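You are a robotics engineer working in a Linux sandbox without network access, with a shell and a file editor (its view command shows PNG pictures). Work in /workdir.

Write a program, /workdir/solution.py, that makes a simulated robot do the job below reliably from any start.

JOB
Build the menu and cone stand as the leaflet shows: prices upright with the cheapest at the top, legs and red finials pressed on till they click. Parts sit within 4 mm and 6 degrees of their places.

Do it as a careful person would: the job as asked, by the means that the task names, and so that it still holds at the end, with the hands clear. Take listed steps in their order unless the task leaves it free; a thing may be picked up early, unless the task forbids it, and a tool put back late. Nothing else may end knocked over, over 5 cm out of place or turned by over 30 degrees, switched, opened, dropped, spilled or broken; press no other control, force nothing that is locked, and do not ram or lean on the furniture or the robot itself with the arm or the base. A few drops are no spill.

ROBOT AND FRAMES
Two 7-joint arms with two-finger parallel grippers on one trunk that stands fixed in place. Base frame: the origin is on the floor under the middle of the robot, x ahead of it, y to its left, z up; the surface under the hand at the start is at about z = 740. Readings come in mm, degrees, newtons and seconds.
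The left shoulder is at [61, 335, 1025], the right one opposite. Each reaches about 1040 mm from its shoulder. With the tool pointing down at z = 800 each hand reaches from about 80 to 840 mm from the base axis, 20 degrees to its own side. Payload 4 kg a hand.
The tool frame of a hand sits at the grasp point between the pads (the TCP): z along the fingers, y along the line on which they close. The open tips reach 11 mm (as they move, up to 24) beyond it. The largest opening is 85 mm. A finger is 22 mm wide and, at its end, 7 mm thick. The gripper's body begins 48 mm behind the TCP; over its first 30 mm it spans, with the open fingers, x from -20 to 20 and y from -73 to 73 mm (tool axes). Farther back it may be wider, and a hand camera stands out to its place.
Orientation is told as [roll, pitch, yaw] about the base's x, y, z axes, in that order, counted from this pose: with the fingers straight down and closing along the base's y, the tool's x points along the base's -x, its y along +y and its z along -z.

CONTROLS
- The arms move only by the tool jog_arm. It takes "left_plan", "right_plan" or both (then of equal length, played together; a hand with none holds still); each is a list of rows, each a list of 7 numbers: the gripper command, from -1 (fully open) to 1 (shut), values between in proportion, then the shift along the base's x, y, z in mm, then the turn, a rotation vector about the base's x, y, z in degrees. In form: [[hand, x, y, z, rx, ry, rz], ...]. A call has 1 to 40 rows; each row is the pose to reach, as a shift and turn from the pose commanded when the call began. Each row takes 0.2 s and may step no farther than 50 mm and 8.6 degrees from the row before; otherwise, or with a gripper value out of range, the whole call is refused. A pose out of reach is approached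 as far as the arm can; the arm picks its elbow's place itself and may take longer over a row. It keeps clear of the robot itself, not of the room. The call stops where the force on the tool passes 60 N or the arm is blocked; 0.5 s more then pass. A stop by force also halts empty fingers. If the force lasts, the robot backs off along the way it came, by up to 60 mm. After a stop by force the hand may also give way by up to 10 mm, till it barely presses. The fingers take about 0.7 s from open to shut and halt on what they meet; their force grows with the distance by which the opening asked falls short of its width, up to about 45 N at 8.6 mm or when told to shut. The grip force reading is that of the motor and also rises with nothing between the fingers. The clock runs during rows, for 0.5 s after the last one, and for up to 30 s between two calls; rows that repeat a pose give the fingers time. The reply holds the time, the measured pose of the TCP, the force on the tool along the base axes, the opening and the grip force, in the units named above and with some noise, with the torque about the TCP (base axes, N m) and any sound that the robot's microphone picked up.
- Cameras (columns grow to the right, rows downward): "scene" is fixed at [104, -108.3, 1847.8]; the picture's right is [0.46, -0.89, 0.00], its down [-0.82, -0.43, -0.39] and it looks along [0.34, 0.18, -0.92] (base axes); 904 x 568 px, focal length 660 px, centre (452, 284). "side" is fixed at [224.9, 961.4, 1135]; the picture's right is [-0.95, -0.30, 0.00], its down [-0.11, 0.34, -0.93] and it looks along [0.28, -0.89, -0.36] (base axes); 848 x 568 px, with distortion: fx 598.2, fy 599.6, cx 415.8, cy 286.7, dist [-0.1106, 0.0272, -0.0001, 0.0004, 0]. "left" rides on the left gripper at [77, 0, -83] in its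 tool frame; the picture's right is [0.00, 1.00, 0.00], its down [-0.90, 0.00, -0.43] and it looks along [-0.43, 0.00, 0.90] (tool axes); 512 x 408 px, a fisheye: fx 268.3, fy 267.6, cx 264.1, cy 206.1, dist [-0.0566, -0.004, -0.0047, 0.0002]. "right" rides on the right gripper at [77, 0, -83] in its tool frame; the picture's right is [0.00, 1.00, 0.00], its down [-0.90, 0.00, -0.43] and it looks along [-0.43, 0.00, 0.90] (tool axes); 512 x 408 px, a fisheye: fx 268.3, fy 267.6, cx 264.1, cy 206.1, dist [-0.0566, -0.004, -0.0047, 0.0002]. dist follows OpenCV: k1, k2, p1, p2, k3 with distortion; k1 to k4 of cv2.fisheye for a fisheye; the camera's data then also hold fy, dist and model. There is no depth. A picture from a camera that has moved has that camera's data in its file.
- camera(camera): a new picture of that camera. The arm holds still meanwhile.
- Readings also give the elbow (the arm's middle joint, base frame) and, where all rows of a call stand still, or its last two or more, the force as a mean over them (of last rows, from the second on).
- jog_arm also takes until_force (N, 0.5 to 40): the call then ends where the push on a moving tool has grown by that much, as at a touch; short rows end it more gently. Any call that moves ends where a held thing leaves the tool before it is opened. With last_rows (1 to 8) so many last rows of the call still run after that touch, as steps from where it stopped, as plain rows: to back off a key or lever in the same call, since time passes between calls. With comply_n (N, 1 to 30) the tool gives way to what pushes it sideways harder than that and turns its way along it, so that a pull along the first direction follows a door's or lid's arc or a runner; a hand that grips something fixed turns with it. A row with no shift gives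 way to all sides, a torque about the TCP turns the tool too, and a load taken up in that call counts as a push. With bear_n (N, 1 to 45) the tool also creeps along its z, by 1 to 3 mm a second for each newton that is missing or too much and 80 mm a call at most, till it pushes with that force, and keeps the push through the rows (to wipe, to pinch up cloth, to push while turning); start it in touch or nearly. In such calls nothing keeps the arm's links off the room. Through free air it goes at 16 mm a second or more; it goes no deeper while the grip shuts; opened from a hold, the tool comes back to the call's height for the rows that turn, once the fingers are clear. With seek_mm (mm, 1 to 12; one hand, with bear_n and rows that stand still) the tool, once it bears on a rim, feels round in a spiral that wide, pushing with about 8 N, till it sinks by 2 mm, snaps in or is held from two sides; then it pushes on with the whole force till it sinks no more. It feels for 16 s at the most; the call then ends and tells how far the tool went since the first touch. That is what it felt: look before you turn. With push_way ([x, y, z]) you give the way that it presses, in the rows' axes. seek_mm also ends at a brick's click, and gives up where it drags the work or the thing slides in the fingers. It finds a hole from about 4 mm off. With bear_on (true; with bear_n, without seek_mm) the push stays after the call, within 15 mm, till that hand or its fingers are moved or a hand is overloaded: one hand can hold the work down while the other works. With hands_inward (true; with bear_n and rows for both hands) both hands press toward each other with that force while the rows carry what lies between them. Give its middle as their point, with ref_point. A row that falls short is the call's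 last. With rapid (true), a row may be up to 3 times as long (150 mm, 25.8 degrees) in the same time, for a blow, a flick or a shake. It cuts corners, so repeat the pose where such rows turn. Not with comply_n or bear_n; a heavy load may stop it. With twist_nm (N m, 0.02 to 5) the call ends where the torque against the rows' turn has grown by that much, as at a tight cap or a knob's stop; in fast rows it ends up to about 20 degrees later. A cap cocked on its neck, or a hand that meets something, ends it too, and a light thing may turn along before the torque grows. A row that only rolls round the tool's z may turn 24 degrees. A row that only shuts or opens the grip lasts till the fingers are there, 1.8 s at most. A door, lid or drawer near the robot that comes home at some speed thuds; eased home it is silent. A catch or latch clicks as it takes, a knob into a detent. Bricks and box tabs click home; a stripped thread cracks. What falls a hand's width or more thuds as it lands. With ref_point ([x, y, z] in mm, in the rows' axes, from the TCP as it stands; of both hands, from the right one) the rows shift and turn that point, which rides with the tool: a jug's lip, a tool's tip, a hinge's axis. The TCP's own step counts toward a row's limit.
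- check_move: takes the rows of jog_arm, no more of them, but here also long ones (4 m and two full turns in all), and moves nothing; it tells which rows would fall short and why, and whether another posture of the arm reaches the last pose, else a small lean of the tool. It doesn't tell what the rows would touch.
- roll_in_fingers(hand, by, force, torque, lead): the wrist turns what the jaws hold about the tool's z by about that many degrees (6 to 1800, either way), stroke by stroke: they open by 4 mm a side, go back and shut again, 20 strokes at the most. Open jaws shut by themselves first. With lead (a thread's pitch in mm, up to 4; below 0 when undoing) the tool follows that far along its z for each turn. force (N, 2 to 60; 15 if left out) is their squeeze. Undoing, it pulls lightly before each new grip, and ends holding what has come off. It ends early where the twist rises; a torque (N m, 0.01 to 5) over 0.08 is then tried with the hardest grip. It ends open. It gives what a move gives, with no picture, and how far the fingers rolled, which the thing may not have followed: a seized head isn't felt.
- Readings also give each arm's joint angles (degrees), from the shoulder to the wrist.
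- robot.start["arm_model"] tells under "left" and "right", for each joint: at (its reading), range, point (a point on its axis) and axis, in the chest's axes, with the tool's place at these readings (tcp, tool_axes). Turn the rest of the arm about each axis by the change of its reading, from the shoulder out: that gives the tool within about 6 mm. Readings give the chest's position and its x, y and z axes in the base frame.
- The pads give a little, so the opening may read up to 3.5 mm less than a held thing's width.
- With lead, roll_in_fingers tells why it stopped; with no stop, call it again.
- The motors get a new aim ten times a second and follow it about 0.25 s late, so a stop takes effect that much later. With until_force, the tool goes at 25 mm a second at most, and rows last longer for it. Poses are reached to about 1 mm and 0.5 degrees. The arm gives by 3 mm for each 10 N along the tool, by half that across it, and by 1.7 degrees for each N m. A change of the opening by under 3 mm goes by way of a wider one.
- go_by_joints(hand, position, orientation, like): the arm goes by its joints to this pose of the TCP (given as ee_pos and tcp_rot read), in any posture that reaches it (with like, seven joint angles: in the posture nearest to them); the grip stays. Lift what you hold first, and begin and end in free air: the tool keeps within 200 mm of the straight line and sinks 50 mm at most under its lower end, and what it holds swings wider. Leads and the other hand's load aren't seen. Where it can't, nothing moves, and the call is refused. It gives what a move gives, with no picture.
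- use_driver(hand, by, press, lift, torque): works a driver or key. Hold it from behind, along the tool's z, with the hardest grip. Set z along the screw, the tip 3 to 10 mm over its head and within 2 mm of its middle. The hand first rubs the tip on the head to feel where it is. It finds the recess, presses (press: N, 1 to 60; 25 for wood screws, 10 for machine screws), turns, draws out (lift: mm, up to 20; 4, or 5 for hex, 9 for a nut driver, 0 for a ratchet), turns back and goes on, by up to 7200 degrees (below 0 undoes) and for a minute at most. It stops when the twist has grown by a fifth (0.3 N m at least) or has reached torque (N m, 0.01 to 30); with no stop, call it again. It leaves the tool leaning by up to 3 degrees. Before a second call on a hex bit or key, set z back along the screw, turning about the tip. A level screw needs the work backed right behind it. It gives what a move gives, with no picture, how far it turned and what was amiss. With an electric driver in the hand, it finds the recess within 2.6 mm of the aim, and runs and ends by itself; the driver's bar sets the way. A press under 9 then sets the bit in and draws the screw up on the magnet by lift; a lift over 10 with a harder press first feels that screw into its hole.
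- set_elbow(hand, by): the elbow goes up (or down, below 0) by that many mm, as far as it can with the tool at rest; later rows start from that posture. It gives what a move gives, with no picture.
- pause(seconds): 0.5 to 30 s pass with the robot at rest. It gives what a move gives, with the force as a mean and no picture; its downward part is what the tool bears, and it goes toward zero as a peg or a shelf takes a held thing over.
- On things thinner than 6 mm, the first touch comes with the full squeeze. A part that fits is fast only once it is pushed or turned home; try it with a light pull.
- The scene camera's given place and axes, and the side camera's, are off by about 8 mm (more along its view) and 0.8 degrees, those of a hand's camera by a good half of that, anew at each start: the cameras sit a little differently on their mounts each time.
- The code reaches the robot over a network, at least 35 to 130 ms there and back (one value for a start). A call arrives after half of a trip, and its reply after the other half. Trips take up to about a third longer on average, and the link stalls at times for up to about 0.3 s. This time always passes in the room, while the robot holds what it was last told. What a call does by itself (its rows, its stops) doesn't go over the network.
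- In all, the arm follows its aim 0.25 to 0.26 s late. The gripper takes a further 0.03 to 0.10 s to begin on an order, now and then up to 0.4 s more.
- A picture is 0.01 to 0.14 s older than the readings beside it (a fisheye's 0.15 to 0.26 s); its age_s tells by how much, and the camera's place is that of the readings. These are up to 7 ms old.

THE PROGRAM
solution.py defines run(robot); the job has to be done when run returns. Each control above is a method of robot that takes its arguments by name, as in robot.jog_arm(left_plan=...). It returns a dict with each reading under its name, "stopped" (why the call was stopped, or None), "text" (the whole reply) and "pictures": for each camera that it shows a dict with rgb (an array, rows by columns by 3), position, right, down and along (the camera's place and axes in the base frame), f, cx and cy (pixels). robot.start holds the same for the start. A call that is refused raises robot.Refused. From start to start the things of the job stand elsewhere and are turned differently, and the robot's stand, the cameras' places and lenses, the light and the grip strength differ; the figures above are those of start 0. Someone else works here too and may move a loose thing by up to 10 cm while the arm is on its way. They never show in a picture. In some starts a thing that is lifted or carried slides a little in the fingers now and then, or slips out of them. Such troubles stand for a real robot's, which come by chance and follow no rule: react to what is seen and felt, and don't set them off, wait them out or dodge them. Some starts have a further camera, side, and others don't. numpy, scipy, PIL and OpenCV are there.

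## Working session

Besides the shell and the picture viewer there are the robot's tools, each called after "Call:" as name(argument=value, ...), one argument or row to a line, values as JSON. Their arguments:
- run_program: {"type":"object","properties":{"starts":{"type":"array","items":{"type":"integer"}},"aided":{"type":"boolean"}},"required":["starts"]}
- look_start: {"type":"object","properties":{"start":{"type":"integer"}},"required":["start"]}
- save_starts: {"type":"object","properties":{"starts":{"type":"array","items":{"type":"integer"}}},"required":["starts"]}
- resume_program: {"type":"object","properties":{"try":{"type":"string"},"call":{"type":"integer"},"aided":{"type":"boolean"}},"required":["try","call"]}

Start 0 reads:
t: 0.0
left_ee_pos: [465.3, 402.0, 1039.5]
left_tcp_rot: [0.0, 0.0, 0.0]
left_contact_force: [-0.4, -0.3, 1.1]
left_torque: [0.03, 0.03, -0.02]
left_opening: 85.2
left_grasp_force: 0.1
left_joint angles: [10.8, 15.5, 27.8, 91.0, -7.4, 75.3, -162.0]
left_elbow: [173.6, 313.7, 1428.8]
right_ee_pos: [532.3, -108.5, 1022.9]
right_tcp_rot: [0.0, 0.0, 0.0]
right_contact_force: [0.9, 0.1, 0.5]
right_torque: [-0.02, 0.0, -0.01]
right_opening: 85.3
right_grasp_force: 0.1
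right_joint angles: [7.9, 33.8, -31.9, 69.1, 17.3, 81.6, 142.2]
right_elbow: [291.8, -303.2, 1375.6]
chest position: [0.1, 0.1, 1024.8]
chest axes: [[1.0, 0.0, 0.0], [0.0, 1.0, 0.0], [0.0, 0.0, 1.0]]
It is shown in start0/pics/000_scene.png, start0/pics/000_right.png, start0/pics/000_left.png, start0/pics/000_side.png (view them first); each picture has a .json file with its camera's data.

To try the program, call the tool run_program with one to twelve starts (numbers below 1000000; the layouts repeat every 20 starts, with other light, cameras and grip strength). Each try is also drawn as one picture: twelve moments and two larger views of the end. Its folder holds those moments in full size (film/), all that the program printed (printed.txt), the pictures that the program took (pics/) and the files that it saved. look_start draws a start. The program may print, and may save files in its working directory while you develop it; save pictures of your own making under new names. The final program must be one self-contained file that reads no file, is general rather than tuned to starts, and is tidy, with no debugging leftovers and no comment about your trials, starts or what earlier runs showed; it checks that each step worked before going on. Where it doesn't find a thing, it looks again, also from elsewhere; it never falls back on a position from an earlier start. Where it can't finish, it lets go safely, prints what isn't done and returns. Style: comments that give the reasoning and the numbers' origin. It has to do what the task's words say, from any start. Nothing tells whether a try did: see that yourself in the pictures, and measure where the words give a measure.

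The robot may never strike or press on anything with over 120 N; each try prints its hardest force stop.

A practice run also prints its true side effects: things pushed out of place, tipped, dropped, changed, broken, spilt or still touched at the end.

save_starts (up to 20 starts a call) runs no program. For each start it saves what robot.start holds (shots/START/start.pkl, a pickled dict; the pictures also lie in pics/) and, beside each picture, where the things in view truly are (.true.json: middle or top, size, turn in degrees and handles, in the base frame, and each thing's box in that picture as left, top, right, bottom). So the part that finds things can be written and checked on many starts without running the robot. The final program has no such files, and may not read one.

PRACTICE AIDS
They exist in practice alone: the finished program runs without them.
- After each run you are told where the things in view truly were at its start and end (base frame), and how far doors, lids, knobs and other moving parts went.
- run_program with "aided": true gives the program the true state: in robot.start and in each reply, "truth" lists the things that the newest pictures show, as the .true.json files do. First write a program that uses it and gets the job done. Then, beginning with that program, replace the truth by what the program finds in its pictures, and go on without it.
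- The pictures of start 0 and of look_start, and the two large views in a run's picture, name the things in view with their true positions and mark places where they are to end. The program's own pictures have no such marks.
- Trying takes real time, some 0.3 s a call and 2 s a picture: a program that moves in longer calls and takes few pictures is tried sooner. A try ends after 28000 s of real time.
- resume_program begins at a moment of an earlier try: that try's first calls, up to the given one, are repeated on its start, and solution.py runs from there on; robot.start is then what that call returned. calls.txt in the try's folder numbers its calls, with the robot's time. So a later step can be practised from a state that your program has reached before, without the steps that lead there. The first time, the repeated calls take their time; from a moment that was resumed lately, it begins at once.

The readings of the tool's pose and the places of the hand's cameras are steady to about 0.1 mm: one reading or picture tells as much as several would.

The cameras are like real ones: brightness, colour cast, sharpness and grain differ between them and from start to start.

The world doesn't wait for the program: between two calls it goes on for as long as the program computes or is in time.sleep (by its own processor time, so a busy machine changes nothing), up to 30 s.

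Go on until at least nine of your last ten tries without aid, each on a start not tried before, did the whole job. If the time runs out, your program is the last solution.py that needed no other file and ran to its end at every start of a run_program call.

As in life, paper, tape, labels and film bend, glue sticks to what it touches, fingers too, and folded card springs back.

```bash
cd /workdir; ls -laR . | head -50; for f in start0/pics/*.json; do echo $f; cat $f; echo; done; nproc; python3 -V; pip list 2>/dev/null
```

```text
.:
total 16
drwxr-xr-x  4 agent agent 4096 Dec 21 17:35 .
drwxr-xr-x 22 root  root  4096 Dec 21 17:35 ..
drwxr-xr-x  2 agent agent 4096 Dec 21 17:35 pics
drwxr-xr-x  3 agent agent 4096 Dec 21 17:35 start0

./pics:
total 8
drwxr-xr-x 2 agent agent 4096 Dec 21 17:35 .
drwxr-xr-x 4 agent agent 4096 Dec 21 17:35 ..

./start0:
total 12
drwxr-xr-x 3 agent agent 4096 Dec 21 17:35 .
drwxr-xr-x 4 agent agent 4096 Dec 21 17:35 ..
drwxr-xr-x 2 agent agent 4096 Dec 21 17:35 pics

./start0/pics:
total 1964
drwxr-xr-x 2 agent agent   4096 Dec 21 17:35 .
drwxr-xr-x 3 agent agent   4096 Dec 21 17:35 ..
-rw-r--r-- 1 agent agent    269 Jan  1  1970 000_left.json
-rw-r--r-- 1 agent agent 289948 Jan  1  1970 000_left.png
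-rw-r--r-- 1 agent agent    272 Jan  1  1970 000_right.json
-rw-r--r-- 1 agent agent 303122 Jan  1  1970 000_right.png
-rw-r--r-- 1 agent agent    197 Jan  1  1970 000_scene.json
-rw-r--r-- 1 agent agent 764207 Jan  1  1970 000_scene.png
-rw-r--r-- 1 agent agent    275 Jan  1  1970 000_side.json
-rw-r--r-- 1 agent agent 618841 Jan  1  1970 000_side.png
start0/pics/000_left.json
{"position": [387.8, 402.0, 1122.1], "right": [0.001, 1.0, -0.0001], "down": [0.902, -0.0009, 0.4317], "along": [0.4317, -0.0005, -0.902], "f": 268.3, "cx": 264.1, "cy": 206.1, "fy": 267.6, "dist": [-0.0566, -0.004, -0.0047, 0.0002], "model": "fisheye", "age_s": 0.225}
start0/pics/000_right.json
{"position": [455.1, -108.7, 1105.3], "right": [0.0012, 1.0, 0.0002], "down": [0.9017, -0.0011, 0.4325], "along": [0.4325, -0.0003, -0.9017], "f": 268.3, "cx": 264.1, "cy": 206.1, "fy": 267.6, "dist": [-0.0566, -0.004, -0.0047, 0.0002], "model": "fisheye", "age_s": 0.214}
start0/pics/000_scene.json
{"position": [104.0, -108.3, 1847.8], "right": [0.4644, -0.8856, 0.0], "down": [-0.8158, -0.4278, -0.3891], "along": [0.3446, 0.1807, -0.9212], "f": 660.0, "cx": 452.0, "cy": 284.0, "age_s": 0.096}
start0/pics/000_side.json
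{"position": [224.9, 961.4, 1135.0], "right": [-0.9529, -0.3032, 0.0], "down": [-0.108, 0.3396, -0.9343], "along": [0.2833, -0.8904, -0.3564], "f": 598.2, "cx": 415.8, "cy": 286.7, "fy": 599.6, "dist": [-0.1106, 0.0272, -0.0001, 0.0004, 0], "model": "radial", "age_s": 0.098}
2
Python 3.13.15
```

View /workdir/start0/pics/000_scene.png

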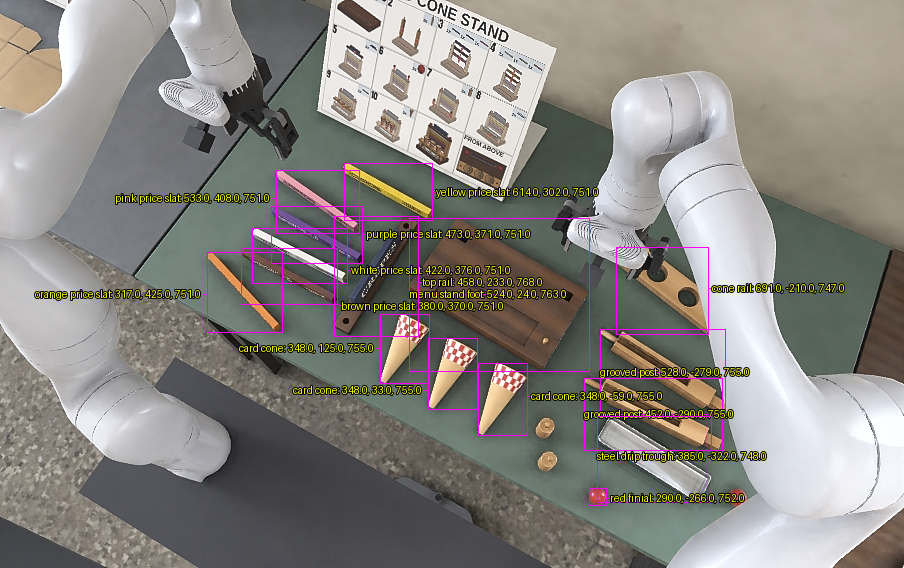

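View /workdir/start0/pics/000_right.png

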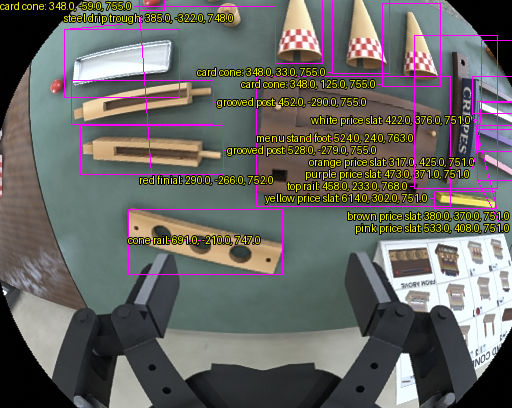

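View /workdir/start0/pics/000_left.png

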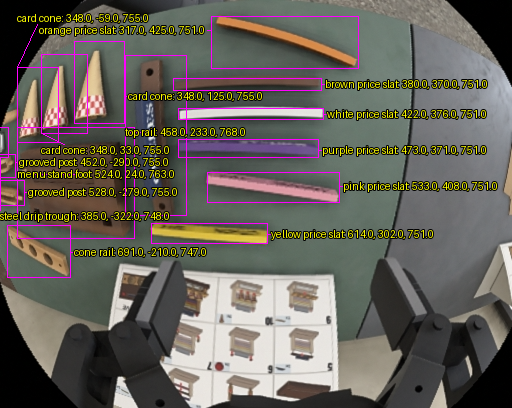

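View /workdir/start0/pics/000_side.png

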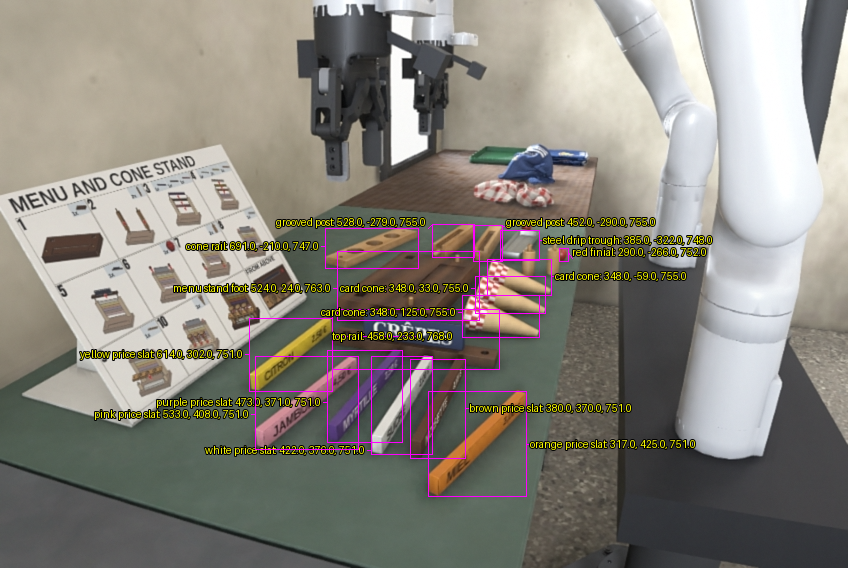

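Call:
save_starts(
  starts=[0,1,2,3,4,5,6,7,8,9,10,11,12,13,14,15,16,17,18,19],
)

```text
shots/0: start.pkl, pics/000_scene.true.json, pics/000_right.true.json, pics/000_left.true.json, pics/000_side.true.json
shots/1: start.pkl, pics/000_scene.true.json, pics/000_right.true.json, pics/000_left.true.json, pics/000_side.true.json
shots/2: start.pkl, pics/000_scene.true.json, pics/000_right.true.json, pics/000_left.true.json, pics/000_side.true.json
shots/3: start.pkl, pics/000_scene.true.json, pics/000_right.true.json, pics/000_left.true.json, pics/000_side.true.json
shots/4: start.pkl, pics/000_scene.true.json, pics/000_right.true.json, pics/000_left.true.json, pics/000_side.true.json
shots/5: start.pkl, pics/000_scene.true.json, pics/000_right.true.json, pics/000_left.true.json, pics/000_side.true.json
shots/6: start.pkl, pics/000_scene.true.json, pics/000_right.true.json, pics/000_left.true.json, pics/000_side.true.json
shots/7: start.pkl, pics/000_scene.true.json, pics/000_right.true.json, pics/000_left.true.json, pics/000_side.true.json
shots/8: start.pkl, pics/000_scene.true.json, pics/000_right.true.json, pics/000_left.true.json, pics/000_side.true.json
shots/9: start.pkl, pics/000_scene.true.json, pics/000_right.true.json, pics/000_left.true.json, pics/000_side.true.json
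shots/10: start.pkl, pics/000_scene.true.json, pics/000_right.true.json, pics/000_left.true.json, pics/000_side.true.json
shots/11: start.pkl, pics/000_scene.true.json, pics/000_right.true.json, pics/000_left.true.json, pics/000_side.true.json
shots/12: start.pkl, pics/000_scene.true.json, pics/000_right.true.json, pics/000_left.true.json, pics/000_side.true.json
shots/13: start.pkl, pics/000_scene.true.json, pics/000_right.true.json, pics/000_left.true.json, pics/000_side.true.json
shots/14: start.pkl, pics/000_scene.true.json, pics/000_right.true.json, pics/000_left.true.json, pics/000_side.true.json
shots/15: start.pkl, pics/000_scene.true.json, pics/000_right.true.json, pics/000_left.true.json, pics/000_side.true.json
shots/16: start.pkl, pics/000_scene.true.json, pics/000_right.true.json, pics/000_left.true.json, pics/000_side.true.json
shots/17: start.pkl, pics/000_scene.true.json, pics/000_right.true.json, pics/000_left.true.json, pics/000_side.true.json
shots/18: start.pkl, pics/000_scene.true.json, pics/000_right.true.json, pics/000_left.true.json, pics/000_side.true.json
shots/19: start.pkl, pics/000_scene.true.json, pics/000_right.true.json, pics/000_left.true.json, pics/000_side.true.json
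```

```bash
cd /workdir; ls -R shots | head -40; for f in shots/0/pics/*scene*.true.json; do echo $f; cat $f; echo; done; python3 -c "
import numpy, scipy, cv2, PIL; print(numpy.__version__, scipy.__version__, cv2.__version__, PIL.__version__)"; free -g
```

```text
shots:
0
1
10
11
12
13
14
15
16
17
18
19
2
3
4
5
6
7
8
9

shots/0:
pics
start.pkl

shots/0/pics:
000_left.json
000_left.png
000_left.true.json
000_right.json
000_right.png
000_right.true.json
000_scene.json
000_scene.png
000_scene.true.json
000_side.json
000_side.png
000_side.true.json

shots/0/pics/000_scene.true.json
{"time_s": 0.0, "things": [{"name": "menu stand foot", "centre": [524.0, 24.0, 763.0], "size": [270.0, 160.0, 47.0], "yaw": -95.0, "tilt": 0, "foot_top_z": [740.0, 787.0], "box": [409, 218, 589, 371]}, {"name": "grooved post", "centre": [528.0, -279.0, 755.0], "size": [30.0, 30.0, 232.0], "yaw": 82.0, "tilt": 90, "foot_top_z": [740.0, 770.0], "box": [600, 329, 725, 414]}, {"name": "grooved post", "centre": [452.0, -290.0, 755.0], "size": [30.0, 30.0, 232.0], "yaw": 90.0, "tilt": 90, "foot_top_z": [740.0, 770.0], "box": [584, 378, 722, 450]}, {"name": "white price slat", "centre": [422.0, 376.0, 751.0], "size": [193.0, 12.0, 22.0], "yaw": -90.0, "tilt": 0, "foot_top_z": [740.0, 762.0], "box": [252, 228, 347, 283]}, {"name": "yellow price slat", "centre": [614.0, 302.0, 751.0], "size": [193.0, 12.0, 22.0], "yaw": -94.0, "tilt": 0, "foot_top_z": [740.0, 762.0], "box": [344, 163, 432, 220]}, {"name": "orange price slat", "centre": [317.0, 425.0, 751.0], "size": [193.0, 12.0, 22.0], "yaw": -108.0, "tilt": 0, "foot_top_z": [740.0, 762.0], "box": [207, 252, 282, 332]}, {"name": "purple price slat", "centre": [473.0, 371.0, 751.0], "size": [193.0, 12.0, 22.0], "yaw": -93.0, "tilt": 0, "foot_top_z": [740.0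, 762.0], "box": [271, 206, 362, 263]}, {"name": "brown price slat", "centre": [380.0, 370.0, 751.0], "size": [193.0, 12.0, 22.0], "yaw": -90.0, "tilt": 0, "foot_top_z": [740.0, 762.0], "box": [241, 248, 337, 304]}, {"name": "pink price slat", "centre": [533.0, 408.0, 751.0], "size": [193.0, 12.0, 22.0], "yaw": -99.0, "tilt": 0, "foot_top_z": [740.0, 762.0], "box": [276, 170, 359, 233]}, {"name": "top rail", "centre": [458.0, 233.0, 768.0], "size": [244.0, 30.0, 56.0], "yaw": 0.0, "tilt": 0, "foot_top_z": [740.0, 796.0], "box": [334, 216, 418, 336]}, {"name": "steel drip trough", "centre": [385.0, -322.0, 748.0], "size": [180.0, 48.0, 17.0], "yaw": 85.0, "tilt": 0, "foot_top_z": [740.0, 757.0], "box": [597, 416, 711, 502]}, {"name": "cone rail", "centre": [691.0, -210.0, 747.0], "size": [264.0, 56.0, 15.0], "yaw": -105.0, "tilt": 0, "foot_top_z": [740.0, 755.0], "box": [616, 247, 708, 334]}, {"name": "card cone", "centre": [348.0, 125.0, 755.0], "size": [56.0, 53.0, 115.0], "yaw": -90.0, "tilt": 79, "foot_top_z": [719.0, 792.0], "box": [380, 314, 429, 383]}, {"name": "card cone", "centre": [348.0, 33.0, 755.0], "size": [56.0, 53.0, 115.0], "yaw": -90.0, "tilt": 79, "foot_top_z": [719.0, 792.0], "box": [428, 338, 477, 409]}, {"name": "card cone", "centre": [348.0, -59.0, 755.0], "size": [56.0, 53.0, 115.0], "yaw": -90.0, "tilt": 79, "foot_top_z": [719.0, 792.0], "box": [478, 363, 527, 435]}, {"name": "red finial", "centre": [290.0, -266.0, 752.0], "size": [25.0, 25.0, 25.0], "yaw": -137.0, "tilt": 0, "foot_top_z": [740.0, 765.0], "box": [589, 488, 606, 505]}]}
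2.3.5 1.16.1 4.12.0 12.3.0
               total        used        free      shared  buff/cache   available
Mem:               3           0           3           0           0           3
Swap:              0           0           0
```

```bash
cd /workdir; mkdir -p dev; cat > dev/dump.py <<'E'
import json,glob,pickle,sys
for s in range(20):
    seen={}
    for f in sorted(glob.glob(f'shots/{s}/pics/*.true.json')):
        for t in json.load(open(f))['things']:
            seen[(t['name'],tuple(t['centre']))]=t
    print('== start',s)
    for k in sorted(seen):
        t=seen[k]
        print('  ',t['name'],t['centre'],t['size'],t['yaw'],t['tilt'],{k:v for k,v in t.items() if k not in('name','centre','size','yaw','tilt','box')})
E
python3 dev/dump.py | head -120; python3 -c "
import pickle
d=pickle.load(open('shots/0/start.pkl','rb'))
for k,v in d.items():
    if k!='pictures': print(k,v)
for k,v in d['pictures'].items(): print(k,{a:(b if a!='rgb' else b.shape) for a,b in v.items()})
"; which gcc g++ cc; python3 -c "import torch" ; python3 -c "import sklearn"; python3 -c "import matplotlib"; python3 -c "import numba"
```

```text
== start 0
   brown price slat [380.0, 370.0, 751.0] [193.0, 12.0, 22.0] -90.0 0 {'foot_top_z': [740.0, 762.0]}
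   card cone [348.0, -59.0, 755.0] [56.0, 53.0, 115.0] -90.0 79 {'foot_top_z': [719.0, 792.0]}
   card cone [348.0, 33.0, 755.0] [56.0, 53.0, 115.0] -90.0 79 {'foot_top_z': [719.0, 792.0]}
   card cone [348.0, 125.0, 755.0] [56.0, 53.0, 115.0] -90.0 79 {'foot_top_z': [719.0, 792.0]}
   cone rail [691.0, -210.0, 747.0] [264.0, 56.0, 15.0] -105.0 0 {'foot_top_z': [740.0, 755.0]}
   grooved post [452.0, -290.0, 755.0] [30.0, 30.0, 232.0] 90.0 90 {'foot_top_z': [740.0, 770.0]}
   grooved post [528.0, -279.0, 755.0] [30.0, 30.0, 232.0] 82.0 90 {'foot_top_z': [740.0, 770.0]}
   menu stand foot [524.0, 24.0, 763.0] [270.0, 160.0, 47.0] -95.0 0 {'foot_top_z': [740.0, 787.0]}
   orange price slat [317.0, 425.0, 751.0] [193.0, 12.0, 22.0] -108.0 0 {'foot_top_z': [740.0, 762.0]}
   pink price slat [533.0, 408.0, 751.0] [193.0, 12.0, 22.0] -99.0 0 {'foot_top_z': [740.0, 762.0]}
   purple price slat [473.0, 371.0, 751.0] [193.0, 12.0, 22.0] -93.0 0 {'foot_top_z': [740.0, 762.0]}
   red finial [290.0, -266.0, 752.0] [25.0, 25.0, 25.0] -137.0 0 {'foot_top_z': [740.0, 765.0]}
   steel drip trough [385.0, -322.0, 748.0] [180.0, 48.0, 17.0] 85.0 0 {'foot_top_z': [740.0, 757.0]}
   top rail [458.0, 233.0, 768.0] [244.0, 30.0, 56.0] 0.0 0 {'foot_top_z': [740.0, 796.0]}
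   white price slat [422.0, 376.0, 751.0] [193.0, 12.0, 22.0] -90.0 0 {'foot_top_z': [740.0, 762.0]}
   yellow price slat [614.0, 302.0, 751.0] [193.0, 12.0, 22.0] -94.0 0 {'foot_top_z': [740.0, 762.0]}
== start 1
   brown price slat [370.0, 211.0, 751.0] [193.0, 12.0, 22.0] 83.0 0 {'foot_top_z': [740.0, 762.0]}
   card cone [449.0, -259.0, 755.0] [56.0, 53.0, 115.0] -90.0 79 {'foot_top_z': [719.0, 792.0]}
   card cone [449.0, -167.0, 755.0] [56.0, 53.0, 115.0] -90.0 79 {'foot_top_z': [719.0, 792.0]}
   card cone [449.0, -75.0, 755.0] [56.0, 53.0, 115.0] -90.0 79 {'foot_top_z': [719.0, 792.0]}
   cone rail [787.0, -498.0, 747.0] [264.0, 56.0, 15.0] 155.0 0 {'foot_top_z': [740.0, 755.0]}
   grooved post [547.0, -527.0, 755.0] [30.0, 30.0, 232.0] 90.0 90 {'foot_top_z': [740.0, 770.0]}
   grooved post [625.0, -480.0, 755.0] [30.0, 30.0, 232.0] 90.0 90 {'foot_top_z': [740.0, 770.0]}
   menu stand foot [641.0, -187.0, 763.0] [270.0, 160.0, 47.0] -91.0 0 {'foot_top_z': [740.0, 787.0]}
   orange price slat [436.0, 209.0, 751.0] [193.0, 12.0, 22.0] -94.0 0 {'foot_top_z': [740.0, 762.0]}
   pink price slat [640.0, 188.0, 751.0] [193.0, 12.0, 22.0] -88.0 0 {'foot_top_z': [740.0, 762.0]}
   purple price slat [577.0, 272.0, 751.0] [193.0, 12.0, 22.0] -86.0 0 {'foot_top_z': [740.0, 762.0]}
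   red finial [426.0, -520.0, 752.0] [25.0, 25.0, 25.0] -129.0 0 {'foot_top_z': [740.0, 765.0]}
   steel drip trough [487.0, -475.0, 748.0] [180.0, 48.0, 17.0] -90.0 0 {'foot_top_z': [740.0, 757.0]}
   top rail [513.0, 10.0, 768.0] [244.0, 30.0, 56.0] -5.0 0 {'foot_top_z': [740.0, 796.0]}
   white price slat [512.0, 193.0, 751.0] [193.0, 12.0, 22.0] -97.0 0 {'foot_top_z': [740.0, 762.0]}
   yellow price slat [697.0, 205.0, 751.0] [193.0, 12.0, 22.0] -85.0 0 {'foot_top_z': [740.0, 762.0]}
== start 2
   brown price slat [483.0, 260.0, 751.0] [193.0, 12.0, 22.0] -91.0 0 {'foot_top_z': [740.0, 762.0]}
   card cone [448.0, 25.0, 755.0] [56.0, 53.0, 115.0] -90.0 79 {'foot_top_z': [719.0, 792.0]}
   card cone [449.0, -159.0, 755.0] [56.0, 53.0, 115.0] -90.0 79 {'foot_top_z': [719.0, 792.0]}
   card cone [449.0, -67.0, 755.0] [56.0, 53.0, 115.0] -90.0 79 {'foot_top_z': [719.0, 792.0]}
   cone rail [786.0, -435.0, 747.0] [264.0, 56.0, 15.0] 154.0 0 {'foot_top_z': [740.0, 755.0]}
   grooved post [559.0, -391.0, 755.0] [30.0, 30.0, 232.0] 85.0 90 {'foot_top_z': [740.0, 770.0]}
   grooved post [620.0, -403.0, 755.0] [30.0, 30.0, 232.0] 92.0 90 {'foot_top_z': [740.0, 770.0]}
   menu stand foot [645.0, -74.0, 763.0] [270.0, 160.0, 47.0] 87.0 0 {'foot_top_z': [740.0, 787.0]}
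   orange price slat [439.0, 317.0, 751.0] [193.0, 12.0, 22.0] 99.0 0 {'foot_top_z': [740.0, 762.0]}
   pink price slat [621.0, 267.0, 751.0] [193.0, 12.0, 22.0] -88.0 0 {'foot_top_z': [740.0, 762.0]}
   purple price slat [553.0, 298.0, 751.0] [193.0, 12.0, 22.0] -95.0 0 {'foot_top_z': [740.0, 762.0]}
   red finial [409.0, -331.0, 752.0] [25.0, 25.0, 25.0] 60.0 0 {'foot_top_z': [740.0, 765.0]}
   steel drip trough [473.0, -392.0, 748.0] [180.0, 48.0, 17.0] -89.0 0 {'foot_top_z': [740.0, 757.0]}
   top rail [559.0, 115.0, 768.0] [244.0, 30.0, 56.0] -4.0 0 {'foot_top_z': [740.0, 796.0]}
   white price slat [513.0, 257.0, 751.0] [193.0, 12.0, 22.0] -90.0 0 {'foot_top_z': [740.0, 762.0]}
   yellow price slat [672.0, 292.0, 751.0] [193.0, 12.0, 22.0] -87.0 0 {'foot_top_z': [740.0, 762.0]}
== start 3
   brown price slat [336.0, 325.0, 751.0] [193.0, 12.0, 22.0] -89.0 0 {'foot_top_z': [740.0, 762.0]}
   card cone [348.0, -109.0, 755.0] [56.0, 53.0, 115.0] -90.0 79 {'foot_top_z': [719.0, 792.0]}
   card cone [348.0, -17.0, 755.0] [56.0, 53.0, 115.0] -90.0 79 {'foot_top_z': [719.0, 792.0]}
   card cone [348.0, 75.0, 755.0] [56.0, 53.0, 115.0] -90.0 79 {'foot_top_z': [719.0, 792.0]}
   cone rail [759.0, -177.0, 747.0] [264.0, 56.0, 15.0] -95.0 0 {'foot_top_z': [740.0, 755.0]}
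   grooved post [469.0, -301.0, 755.0] [30.0, 30.0, 232.0] 102.0 90 {'foot_top_z': [740.0, 770.0]}
   grooved post [579.0, -370.0, 755.0] [30.0, 30.0, 232.0] 108.0 90 {'foot_top_z': [740.0, 770.0]}
   menu stand foot [513.0, -9.0, 763.0] [270.0, 160.0, 47.0] -93.0 0 {'foot_top_z': [740.0, 787.0]}
   orange price slat [297.0, 405.0, 751.0] [193.0, 12.0, 22.0] 88.0 0 {'foot_top_z': [740.0, 762.0]}
   pink price slat [559.0, 346.0, 751.0] [193.0, 12.0, 22.0] -90.0 0 {'foot_top_z': [740.0, 762.0]}
   purple price slat [491.0, 313.0, 751.0] [193.0, 12.0, 22.0] 90.0 0 {'foot_top_z': [740.0, 762.0]}
   red finial [288.0, -340.0, 752.0] [25.0, 25.0, 25.0] -64.0 0 {'foot_top_z': [740.0, 765.0]}
   steel drip trough [380.0, -338.0, 748.0] [180.0, 48.0, 17.0] -96.0 0 {'foot_top_z': [740.0, 757.0]}
   top rail [468.0, 168.0, 768.0] [244.0, 30.0, 56.0] -2.0 0 {'foot_top_z': [740.0, 796.0]}
   white price slat [439.0, 362.0, 751.0] [193.0, 12.0, 22.0] -83.0 0 {'foot_top_z': [740.0, 762.0]}
   yellow price slat [601.0, 314.0, 751.0] [193.0, 12.0, 22.0] -91.0 0 {'foot_top_z': [740.0, 762.0]}
== start 4
   brown price slat [423.0, 334.0, 751.0] [193.0, 12.0, 22.0] 89.0 0 {'foot_top_z': [740.0, 762.0]}
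   card cone [348.0, 25.0, 755.0] [56.0, 53.0, 115.0] -90.0 79 {'foot_top_z': [719.0, 792.0]}
   card cone [349.0, -159.0, 755.0] [56.0, 53.0, 115.0] -90.0 79 {'foot_top_z': [719.0, 792.0]}
   card cone [349.0, -67.0, 755.0] [56.0, 53.0, 115.0] -90.0 79 {'foot_top_z': [719.0, 792.0]}
   cone rail [802.0, -375.0, 747.0] [264.0, 56.0, 15.0] -63.0 0 {'foot_top_z': [740.0, 755.0]}
   grooved post [464.0, -359.0, 755.0] [30.0, 30.0, 232.0] 80.0 90 {'foot_top_z': [740.0, 770.0]}
   grooved post [607.0, -386.0, 755.0] [30.0, 30.0, 232.0] 110.0 90 {'foot_top_z': [740.0, 770.0]}
   menu stand foot [544.0, -66.0, 763.0] [270.0, 160.0, 47.0] -81.0 0 {'foot_top_z': [740.0, 787.0]}
   orange price slat [324.0, 262.0, 751.0] [193.0, 12.0, 22.0] -81.0 0 {'foot_top_z': [740.0, 762.0]}
   pink price slat [527.0, 277.0, 751.0] [193.0, 12.0, 22.0] -89.0 0 {'foot_top_z': [740.0, 762.0]}
   purple price slat [486.0, 265.0, 751.0] [193.0, 12.0, 22.0] -90.0 0 {'foot_top_z': [740.0, 762.0]}
   red finial [296.0, -443.0, 752.0] [25.0, 25.0, 25.0] 5.0 0 {'foot_top_z': [740.0, 765.0]}
   steel drip trough [377.0, -349.0, 748.0] [180.0, 48.0, 17.0] -92.0 0 {'foot_top_z': [740.0, 757.0]}
   top rail [409.0, 123.0, 768.0] [244.0, 30.0, 56.0] -4.0 0 {'foot_top_z': [740.0, 796.0]}
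   white price slat [621.0, 283.0, 751.0] [193.0, 12.0, 22.0] 85.0 0 {'foot_top_z': [740.0, 762.0]}
   yellow price slat [560.0, 253.0, 751.0] [193.0, 12.0, 22.0] -92.0 0 {'foot_top_z': [740.0, 762.0]}
== start 5
   brown price slat [374.0, 323.0, 751.0] [193.0, 12.0, 22.0] 92.0 0 {'foot_top_z': [740.0, 762.0]}
   card cone [348.0, -159.0, 755.0] [56.0, 53.0, 115.0] -90.0 79 {'foot_top_z': [719.0, 792.0]}
   card cone [348.0, -67.0, 755.0] [56.0, 53.0, 115.0] -90.0 79 {'foot_top_z': [719.0, 792.0]}
   card cone [348.0, 25.0, 755.0] [56.0, 53.0, 115.0] -90.0 79 {'foot_top_z': [719.0, 792.0]}
   cone rail [670.0, -448.0, 747.0] [264.0, 56.0, 15.0] 82.0 0 {'foot_top_z': [740.0, 755.0]}
   grooved post [462.0, -380.0, 755.0] [30.0, 30.0, 232.0] 90.0 90 {'foot_top_z': [740.0, 770.0]}
   grooved post [526.0, -425.0, 755.0] [30.0, 30.0, 232.0] 96.0 90 {'foot_top_z': [740.0, 770.0]}
   menu stand foot [562.0, -102.0, 763.0] [270.0, 160.0, 47.0] -88.0 0 {'foot_top_z': [740.0, 787.0]}
   orange price slat [323.0, 297.0, 751.0] [193.0, 12.0, 22.0] -94.0 0 {'foot_top_z': [740.0, 762.0]}
   pink price slat [542.0, 300.0, 751.0] [193.0, 12.0, 22.0] -78.0 0 {'foot_top_z': [740.0, 762.0]}
   purple price slat [472.0, 300.0, 751.0] [193.0, 12.0, 22.0] 97.0 0 {'foot_top_z': [740.0, 762.0]}
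   red finial [325.0, -419.0, 752.0] [25.0, 25.0, 25.0] -162.0 0 {'foot_top_z': [740.0, 765.0]}
   steel drip trough [396.0, -381.0, 748.0] [180.0, 48.0, 17.0] -95.0 0 {'foot_top_z': [740.0, 757.0]}
   top rail [436.0, 116.0, 768.0] [244.0, 30.0, 56.0] -4.0 0 {'foot_top_z': [740.0, 796.0]}
   white price slat [412.0, 259.0, 751.0] [193.0, 12.0, 22.0] -94.0 0 {'foot_top_z': [740.0, 762.0]}
   yellow price slat [630.0, 282.0, 751.0] [193.0, 12.0, 22.0] -105.0 0 {'foot_top_z': [740.0, 762.0]}
== start 6
   brown price slat [333.0, 310.0, 751.0] [193.0, 12.0, 22.0] -91.0 0 {'foot_top_z': [740.0, 762.0]}
   card cone [298.0, -109.0, 755.0] [56.0, 53.0, 115.0] -90.0 79 {'foot_top_z': [719.0, 792.0]}
   card cone [298.0, -17.0, 755.0] [56.0, 53.0, 115.0] -90.0 79 {'foot_top_z': [719.0, 792.0]}
   card cone [298.0, 75.0, 755.0] [56.0, 53.0, 115.0] -90.0 79 {'foot_top_z': [719.0, 792.0]}
   cone rail [687.0, -353.0, 747.0] [264.0, 56.0, 15.0] -116.0 0 {'foot_top_z': [740.0, 755.0]}
   grooved post [434.0, -329.0, 755.0] [30.0, 30.0, 232.0] 71.0 90 {'foot_top_z': [740.0, 770.0]}
   grooved post [529.0, -354.0, 755.0] [30.0, 30.0, 232.0] 95.0 90 {'foot_top_z': [740.0, 770.0]}
   menu stand foot [481.0, -37.0, 763.0] [270.0, 160.0, 47.0] -94.0 0 {'foot_top_z': [740.0, 787.0]}
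   orange price slat [284.0, 408.0, 751.0] [193.0, 12.0, 22.0] 96.0 0 {'foot_top_z': [740.0, 762.0]}
   pink price slat [495.0, 319.0, 751.0] [193.0, 12.0, 22.0] -89.0 0 {'foot_top_z': [740.0, 762.0]}
   purple price slat [427.0, 339.0, 751.0] [193.0, 12.0, 22.0] 82.0 0 {'foot_top_z': [740.0, 762.0]}
   red finial [264.0, -361.0, 752.0] [25.0, 25.0, 25.0] -82.0 0 {'foot_top_z': [740.0, 765.0]}
   steel drip trough [324.0, -354.0, 748.0] [180.0, 48.0, 17.0] -88.0 0 {'foot_top_z': [740.0, 757.0]}
   top rail [587.0, 272.0, 768.0] [244.0, 30.0, 56.0] -94.0 0 {'foot_top_z': [740.0, 796.0]}
   white price slat [376.0, 345.0, 751.0] [193.0, 12.0, 22.0] -85.0 0 {'foot_top_z': [740.0, 762.0]}
   yellow price slat [424.0, 168.0, 751.0] [193.0, 12.0, 22.0] 169.0 0 {'foot_top_z': [740.0, 762.0]}
== start 7
stopped None
text t: 0.0
left_ee_pos: [465.3, 402.0, 1039.5]
left_tcp_rot: [0.0, 0.0, 0.0]
left_contact_force: [-0.4, -0.3, 1.1]
left_torque: [0.03, 0.03, -0.02]
left_opening: 85.2
left_grasp_force: 0.1
left_joint angles: [10.8, 15.5, 27.8, 91.0, -7.4, 75.3, -162.0]
left_elbow: [173.6, 313.7, 1428.8]
right_ee_pos: [532.3, -108.5, 1022.9]
right_tcp_rot: [0.0, 0.0, 0.0]
right_contact_force: [0.9, 0.1, 0.5]
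right_torque: [-0.02, 0.0, -0.01]
right_opening: 85.3
right_grasp_force: 0.1
right_joint angles: [7.9, 33.8, -31.9, 69.1, 17.3, 81.6, 142.2]
right_elbow: [291.8, -303.2, 1375.6]
chest position: [0.1, 0.1, 1024.8]
chest axes: [[1.0, 0.0, 0.0], [0.0, 1.0, 0.0], [0.0, 0.0, 1.0]]
t 0.0
left_ee_pos [465.3, 402.0, 1039.5]
left_tcp_rot [0.0, 0.0, 0.0]
left_contact_force [-0.4, -0.3, 1.1]
left_torque [0.03, 0.03, -0.02]
left_opening 85.2
left_grasp_force 0.1
left_joint angles [10.8, 15.5, 27.8, 91.0, -7.4, 75.3, -162.0]
left_elbow [173.6, 313.7, 1428.8]
right_ee_pos [532.3, -108.5, 1022.9]
right_tcp_rot [0.0, 0.0, 0.0]
right_contact_force [0.9, 0.1, 0.5]
right_torque [-0.02, 0.0, -0.01]
right_opening 85.3
right_grasp_force 0.1
right_joint angles [7.9, 33.8, -31.9, 69.1, 17.3, 81.6, 142.2]
right_elbow [291.8, -303.2, 1375.6]
chest position [0.1, 0.1, 1024.8]
chest axes [[1.0, 0.0, 0.0], [0.0, 1.0, 0.0], [0.0, 0.0, 1.0]]
arm_model {'left': {'at': [10.83, 15.49, 27.83, 91.0, -7.41, 75.34, -161.99], 'range': [[-175.0, 175.0], [-126.0, 126.0], [-175.0, 175.0], [2.0, 145.0], [-175.0, 175.0], [-117.0, 117.0], [-175.0, 175.0]], 'point': [[60.0, 330.0, -128.4], [61.0, 335.3, 0.0], [117.4, 331.0, 202.7], [174.4, 314.3, 404.7], [367.9, 370.6, 351.1], [465.4, 402.1, 324.3], [465.5, 402.0, 156.9]], 'axis': [[0.0, 0.0, -1.0], [0.188, 0.9822, 0.0], [0.2624, -0.0502, 0.9637], [-0.2756, 0.9532, 0.1247], [0.9201, 0.2991, -0.253], [-0.3092, 0.951, 0.0], [0.0001, 0.0, -1.0]], 'slides': [False, False, False, False, False, False, False], 'tcp': [465.5, 402.0, 14.8], 'tool_axes': [[-1.0, 0.0, -0.0001], [0.0, 1.0, 0.0], [0.0001, 0.0, -1.0]]}, 'right': {'at': [7.92, 33.84, -31.87, 69.06, 17.31, 81.64, 142.16], 'range': [[-175.0, 175.0], [-126.0, 126.0], [-175.0, 175.0], [2.0, 145.0], [-175.0, 175.0], [-117.0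, 117.0], [-175.0, 175.0]], 'point': [[60.0, -330.0, -128.4], [60.7, -335.3, 0.0], [177.7, -325.5, 174.7], [290.2, -304.4, 351.3], [449.6, -173.0, 323.0], [532.3, -108.6, 307.7], [532.3, -108.4, 140.2]], 'axis': [[0.0, 0.0, 1.0], [-0.1378, 0.9905, 0.0], [-0.5516, -0.0767, -0.8306], [-0.5514, 0.7807, 0.294], [-0.7817, -0.6066, 0.1448], [-0.6131, 0.79, -0.0004], [-0.0007, -0.0001, 1.0]], 'slides': [False, False, False, False, False, False, False], 'tcp': [532.4, -108.4, -1.8], 'tool_axes': [[-1.0, 0.0005, -0.0007], [0.0005, 1.0, 0.0001], [0.0007, 0.0001, -1.0]]}}
scene {'position': array([ 104. , -108.3, 1847.8]), 'right': array([ 0.4644, -0.8856,  0.    ]), 'down': array([-0.8158, -0.4278, -0.3891]), 'along': array([ 0.3446,  0.1807, -0.9212]), 'f': 660.0, 'cx': 452.0, 'cy': 284.0, 'age_s': 0.096, 'rgb': (568, 904, 3)}
right {'position': array([ 455.1, -108.7, 1105.3]), 'right': array([1.2e-03, 1.0e+00, 2.0e-04]), 'down': array([ 0.9017, -0.0011,  0.4325]), 'along': array([ 4.325e-01, -3.000e-04, -9.017e-01]), 'f': 268.3, 'cx': 264.1, 'cy': 206.1, 'fy': 267.6, 'dist': array([-0.0566, -0.004 , -0.0047,  0.0002]), 'model': 'fisheye', 'age_s': 0.214, 'rgb': (408, 512, 3)}
left {'position': array([ 387.8,  402. , 1122.1]), 'right': array([ 1.e-03,  1.e+00, -1.e-04]), 'down': array([ 9.020e-01, -9.000e-04,  4.317e-01]), 'along': array([ 4.317e-01, -5.000e-04, -9.020e-01]), 'f': 268.3, 'cx': 264.1, 'cy': 206.1, 'fy': 267.6, 'dist': array([-0.0566, -0.004 , -0.0047,  0.0002]), 'model': 'fisheye', 'age_s': 0.225, 'rgb': (408, 512, 3)}
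side {'position': array([ 224.9,  961.4, 1135. ]), 'right': array([-0.9529, -0.3032,  0.    ]), 'down': array([-0.108 ,  0.3396, -0.9343]), 'along': array([ 0.2833, -0.8904, -0.3564]), 'f': 598.2, 'cx': 415.8, 'cy': 286.7, 'fy': 599.6, 'dist': array([-1.106e-01,  2.720e-02, -1.000e-04,  4.000e-04,  0.000e+00]), 'model': 'radial', 'age_s': 0.098, 'rgb': (568, 848, 3)}Traceback (most recent call last):
  File "/workdir/dev/dump.py", line 10, in <module>
    print('  ',t['name'],t['centre'],t['size'],t['yaw'],t['tilt'],{k:v for k,v in t.items() if k not in('name','centre','size','yaw','tilt','box')})
    ~~~~~^^^^^^^^^^^^^^^^^^^^^^^^^^^^^^^^^^^^^^^^^^^^^^^^^^^^^^^^^^^^^^^^^^^^^^^^^^^^^^^^^^^^^^^^^^^^^^^^^^^^^^^^^^^^^^^^^^^^^^^^^^^^^^^^^^^^^^^^^^^
BrokenPipeError: [Errno 32] Broken pipe
which: no gcc in (/usr/local/sbin:/usr/local/bin:/usr/sbin:/usr/bin:/sbin:/bin)
which: no g++ in (/usr/local/sbin:/usr/local/bin:/usr/sbin:/usr/bin:/sbin:/bin)
which: no cc in (/usr/local/sbin:/usr/local/bin:/usr/sbin:/usr/bin:/sbin:/bin)
Traceback (most recent call last):
  File "<string>", line 1, in <module>
    import torch
ModuleNotFoundError: No module named 'torch'
Traceback (most recent call last):
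  File "<string>", line 1, in <module>
    import sklearn
ModuleNotFoundError: No module named 'sklearn'
Traceback (most recent call last):
  File "<string>", line 1, in <module>
    import matplotlib
ModuleNotFoundError: No module named 'matplotlib'
Traceback (most recent call last):
  File "<string>", line 1, in <module>
    import numba
ModuleNotFoundError: No module named 'numba'
```

```bash
cd /workdir; python3 -c "
from PIL import Image
for g in range(5):
    W=Image.new('RGB',(1808,1136))
    for i in range(4):
        W.paste(Image.open(f'shots/{g*4+i}/pics/000_scene.png'),((i%2)*904,(i//2)*568))
    W.save(f'dev/sc{g}.png')
"
```

```text
(no output)
```

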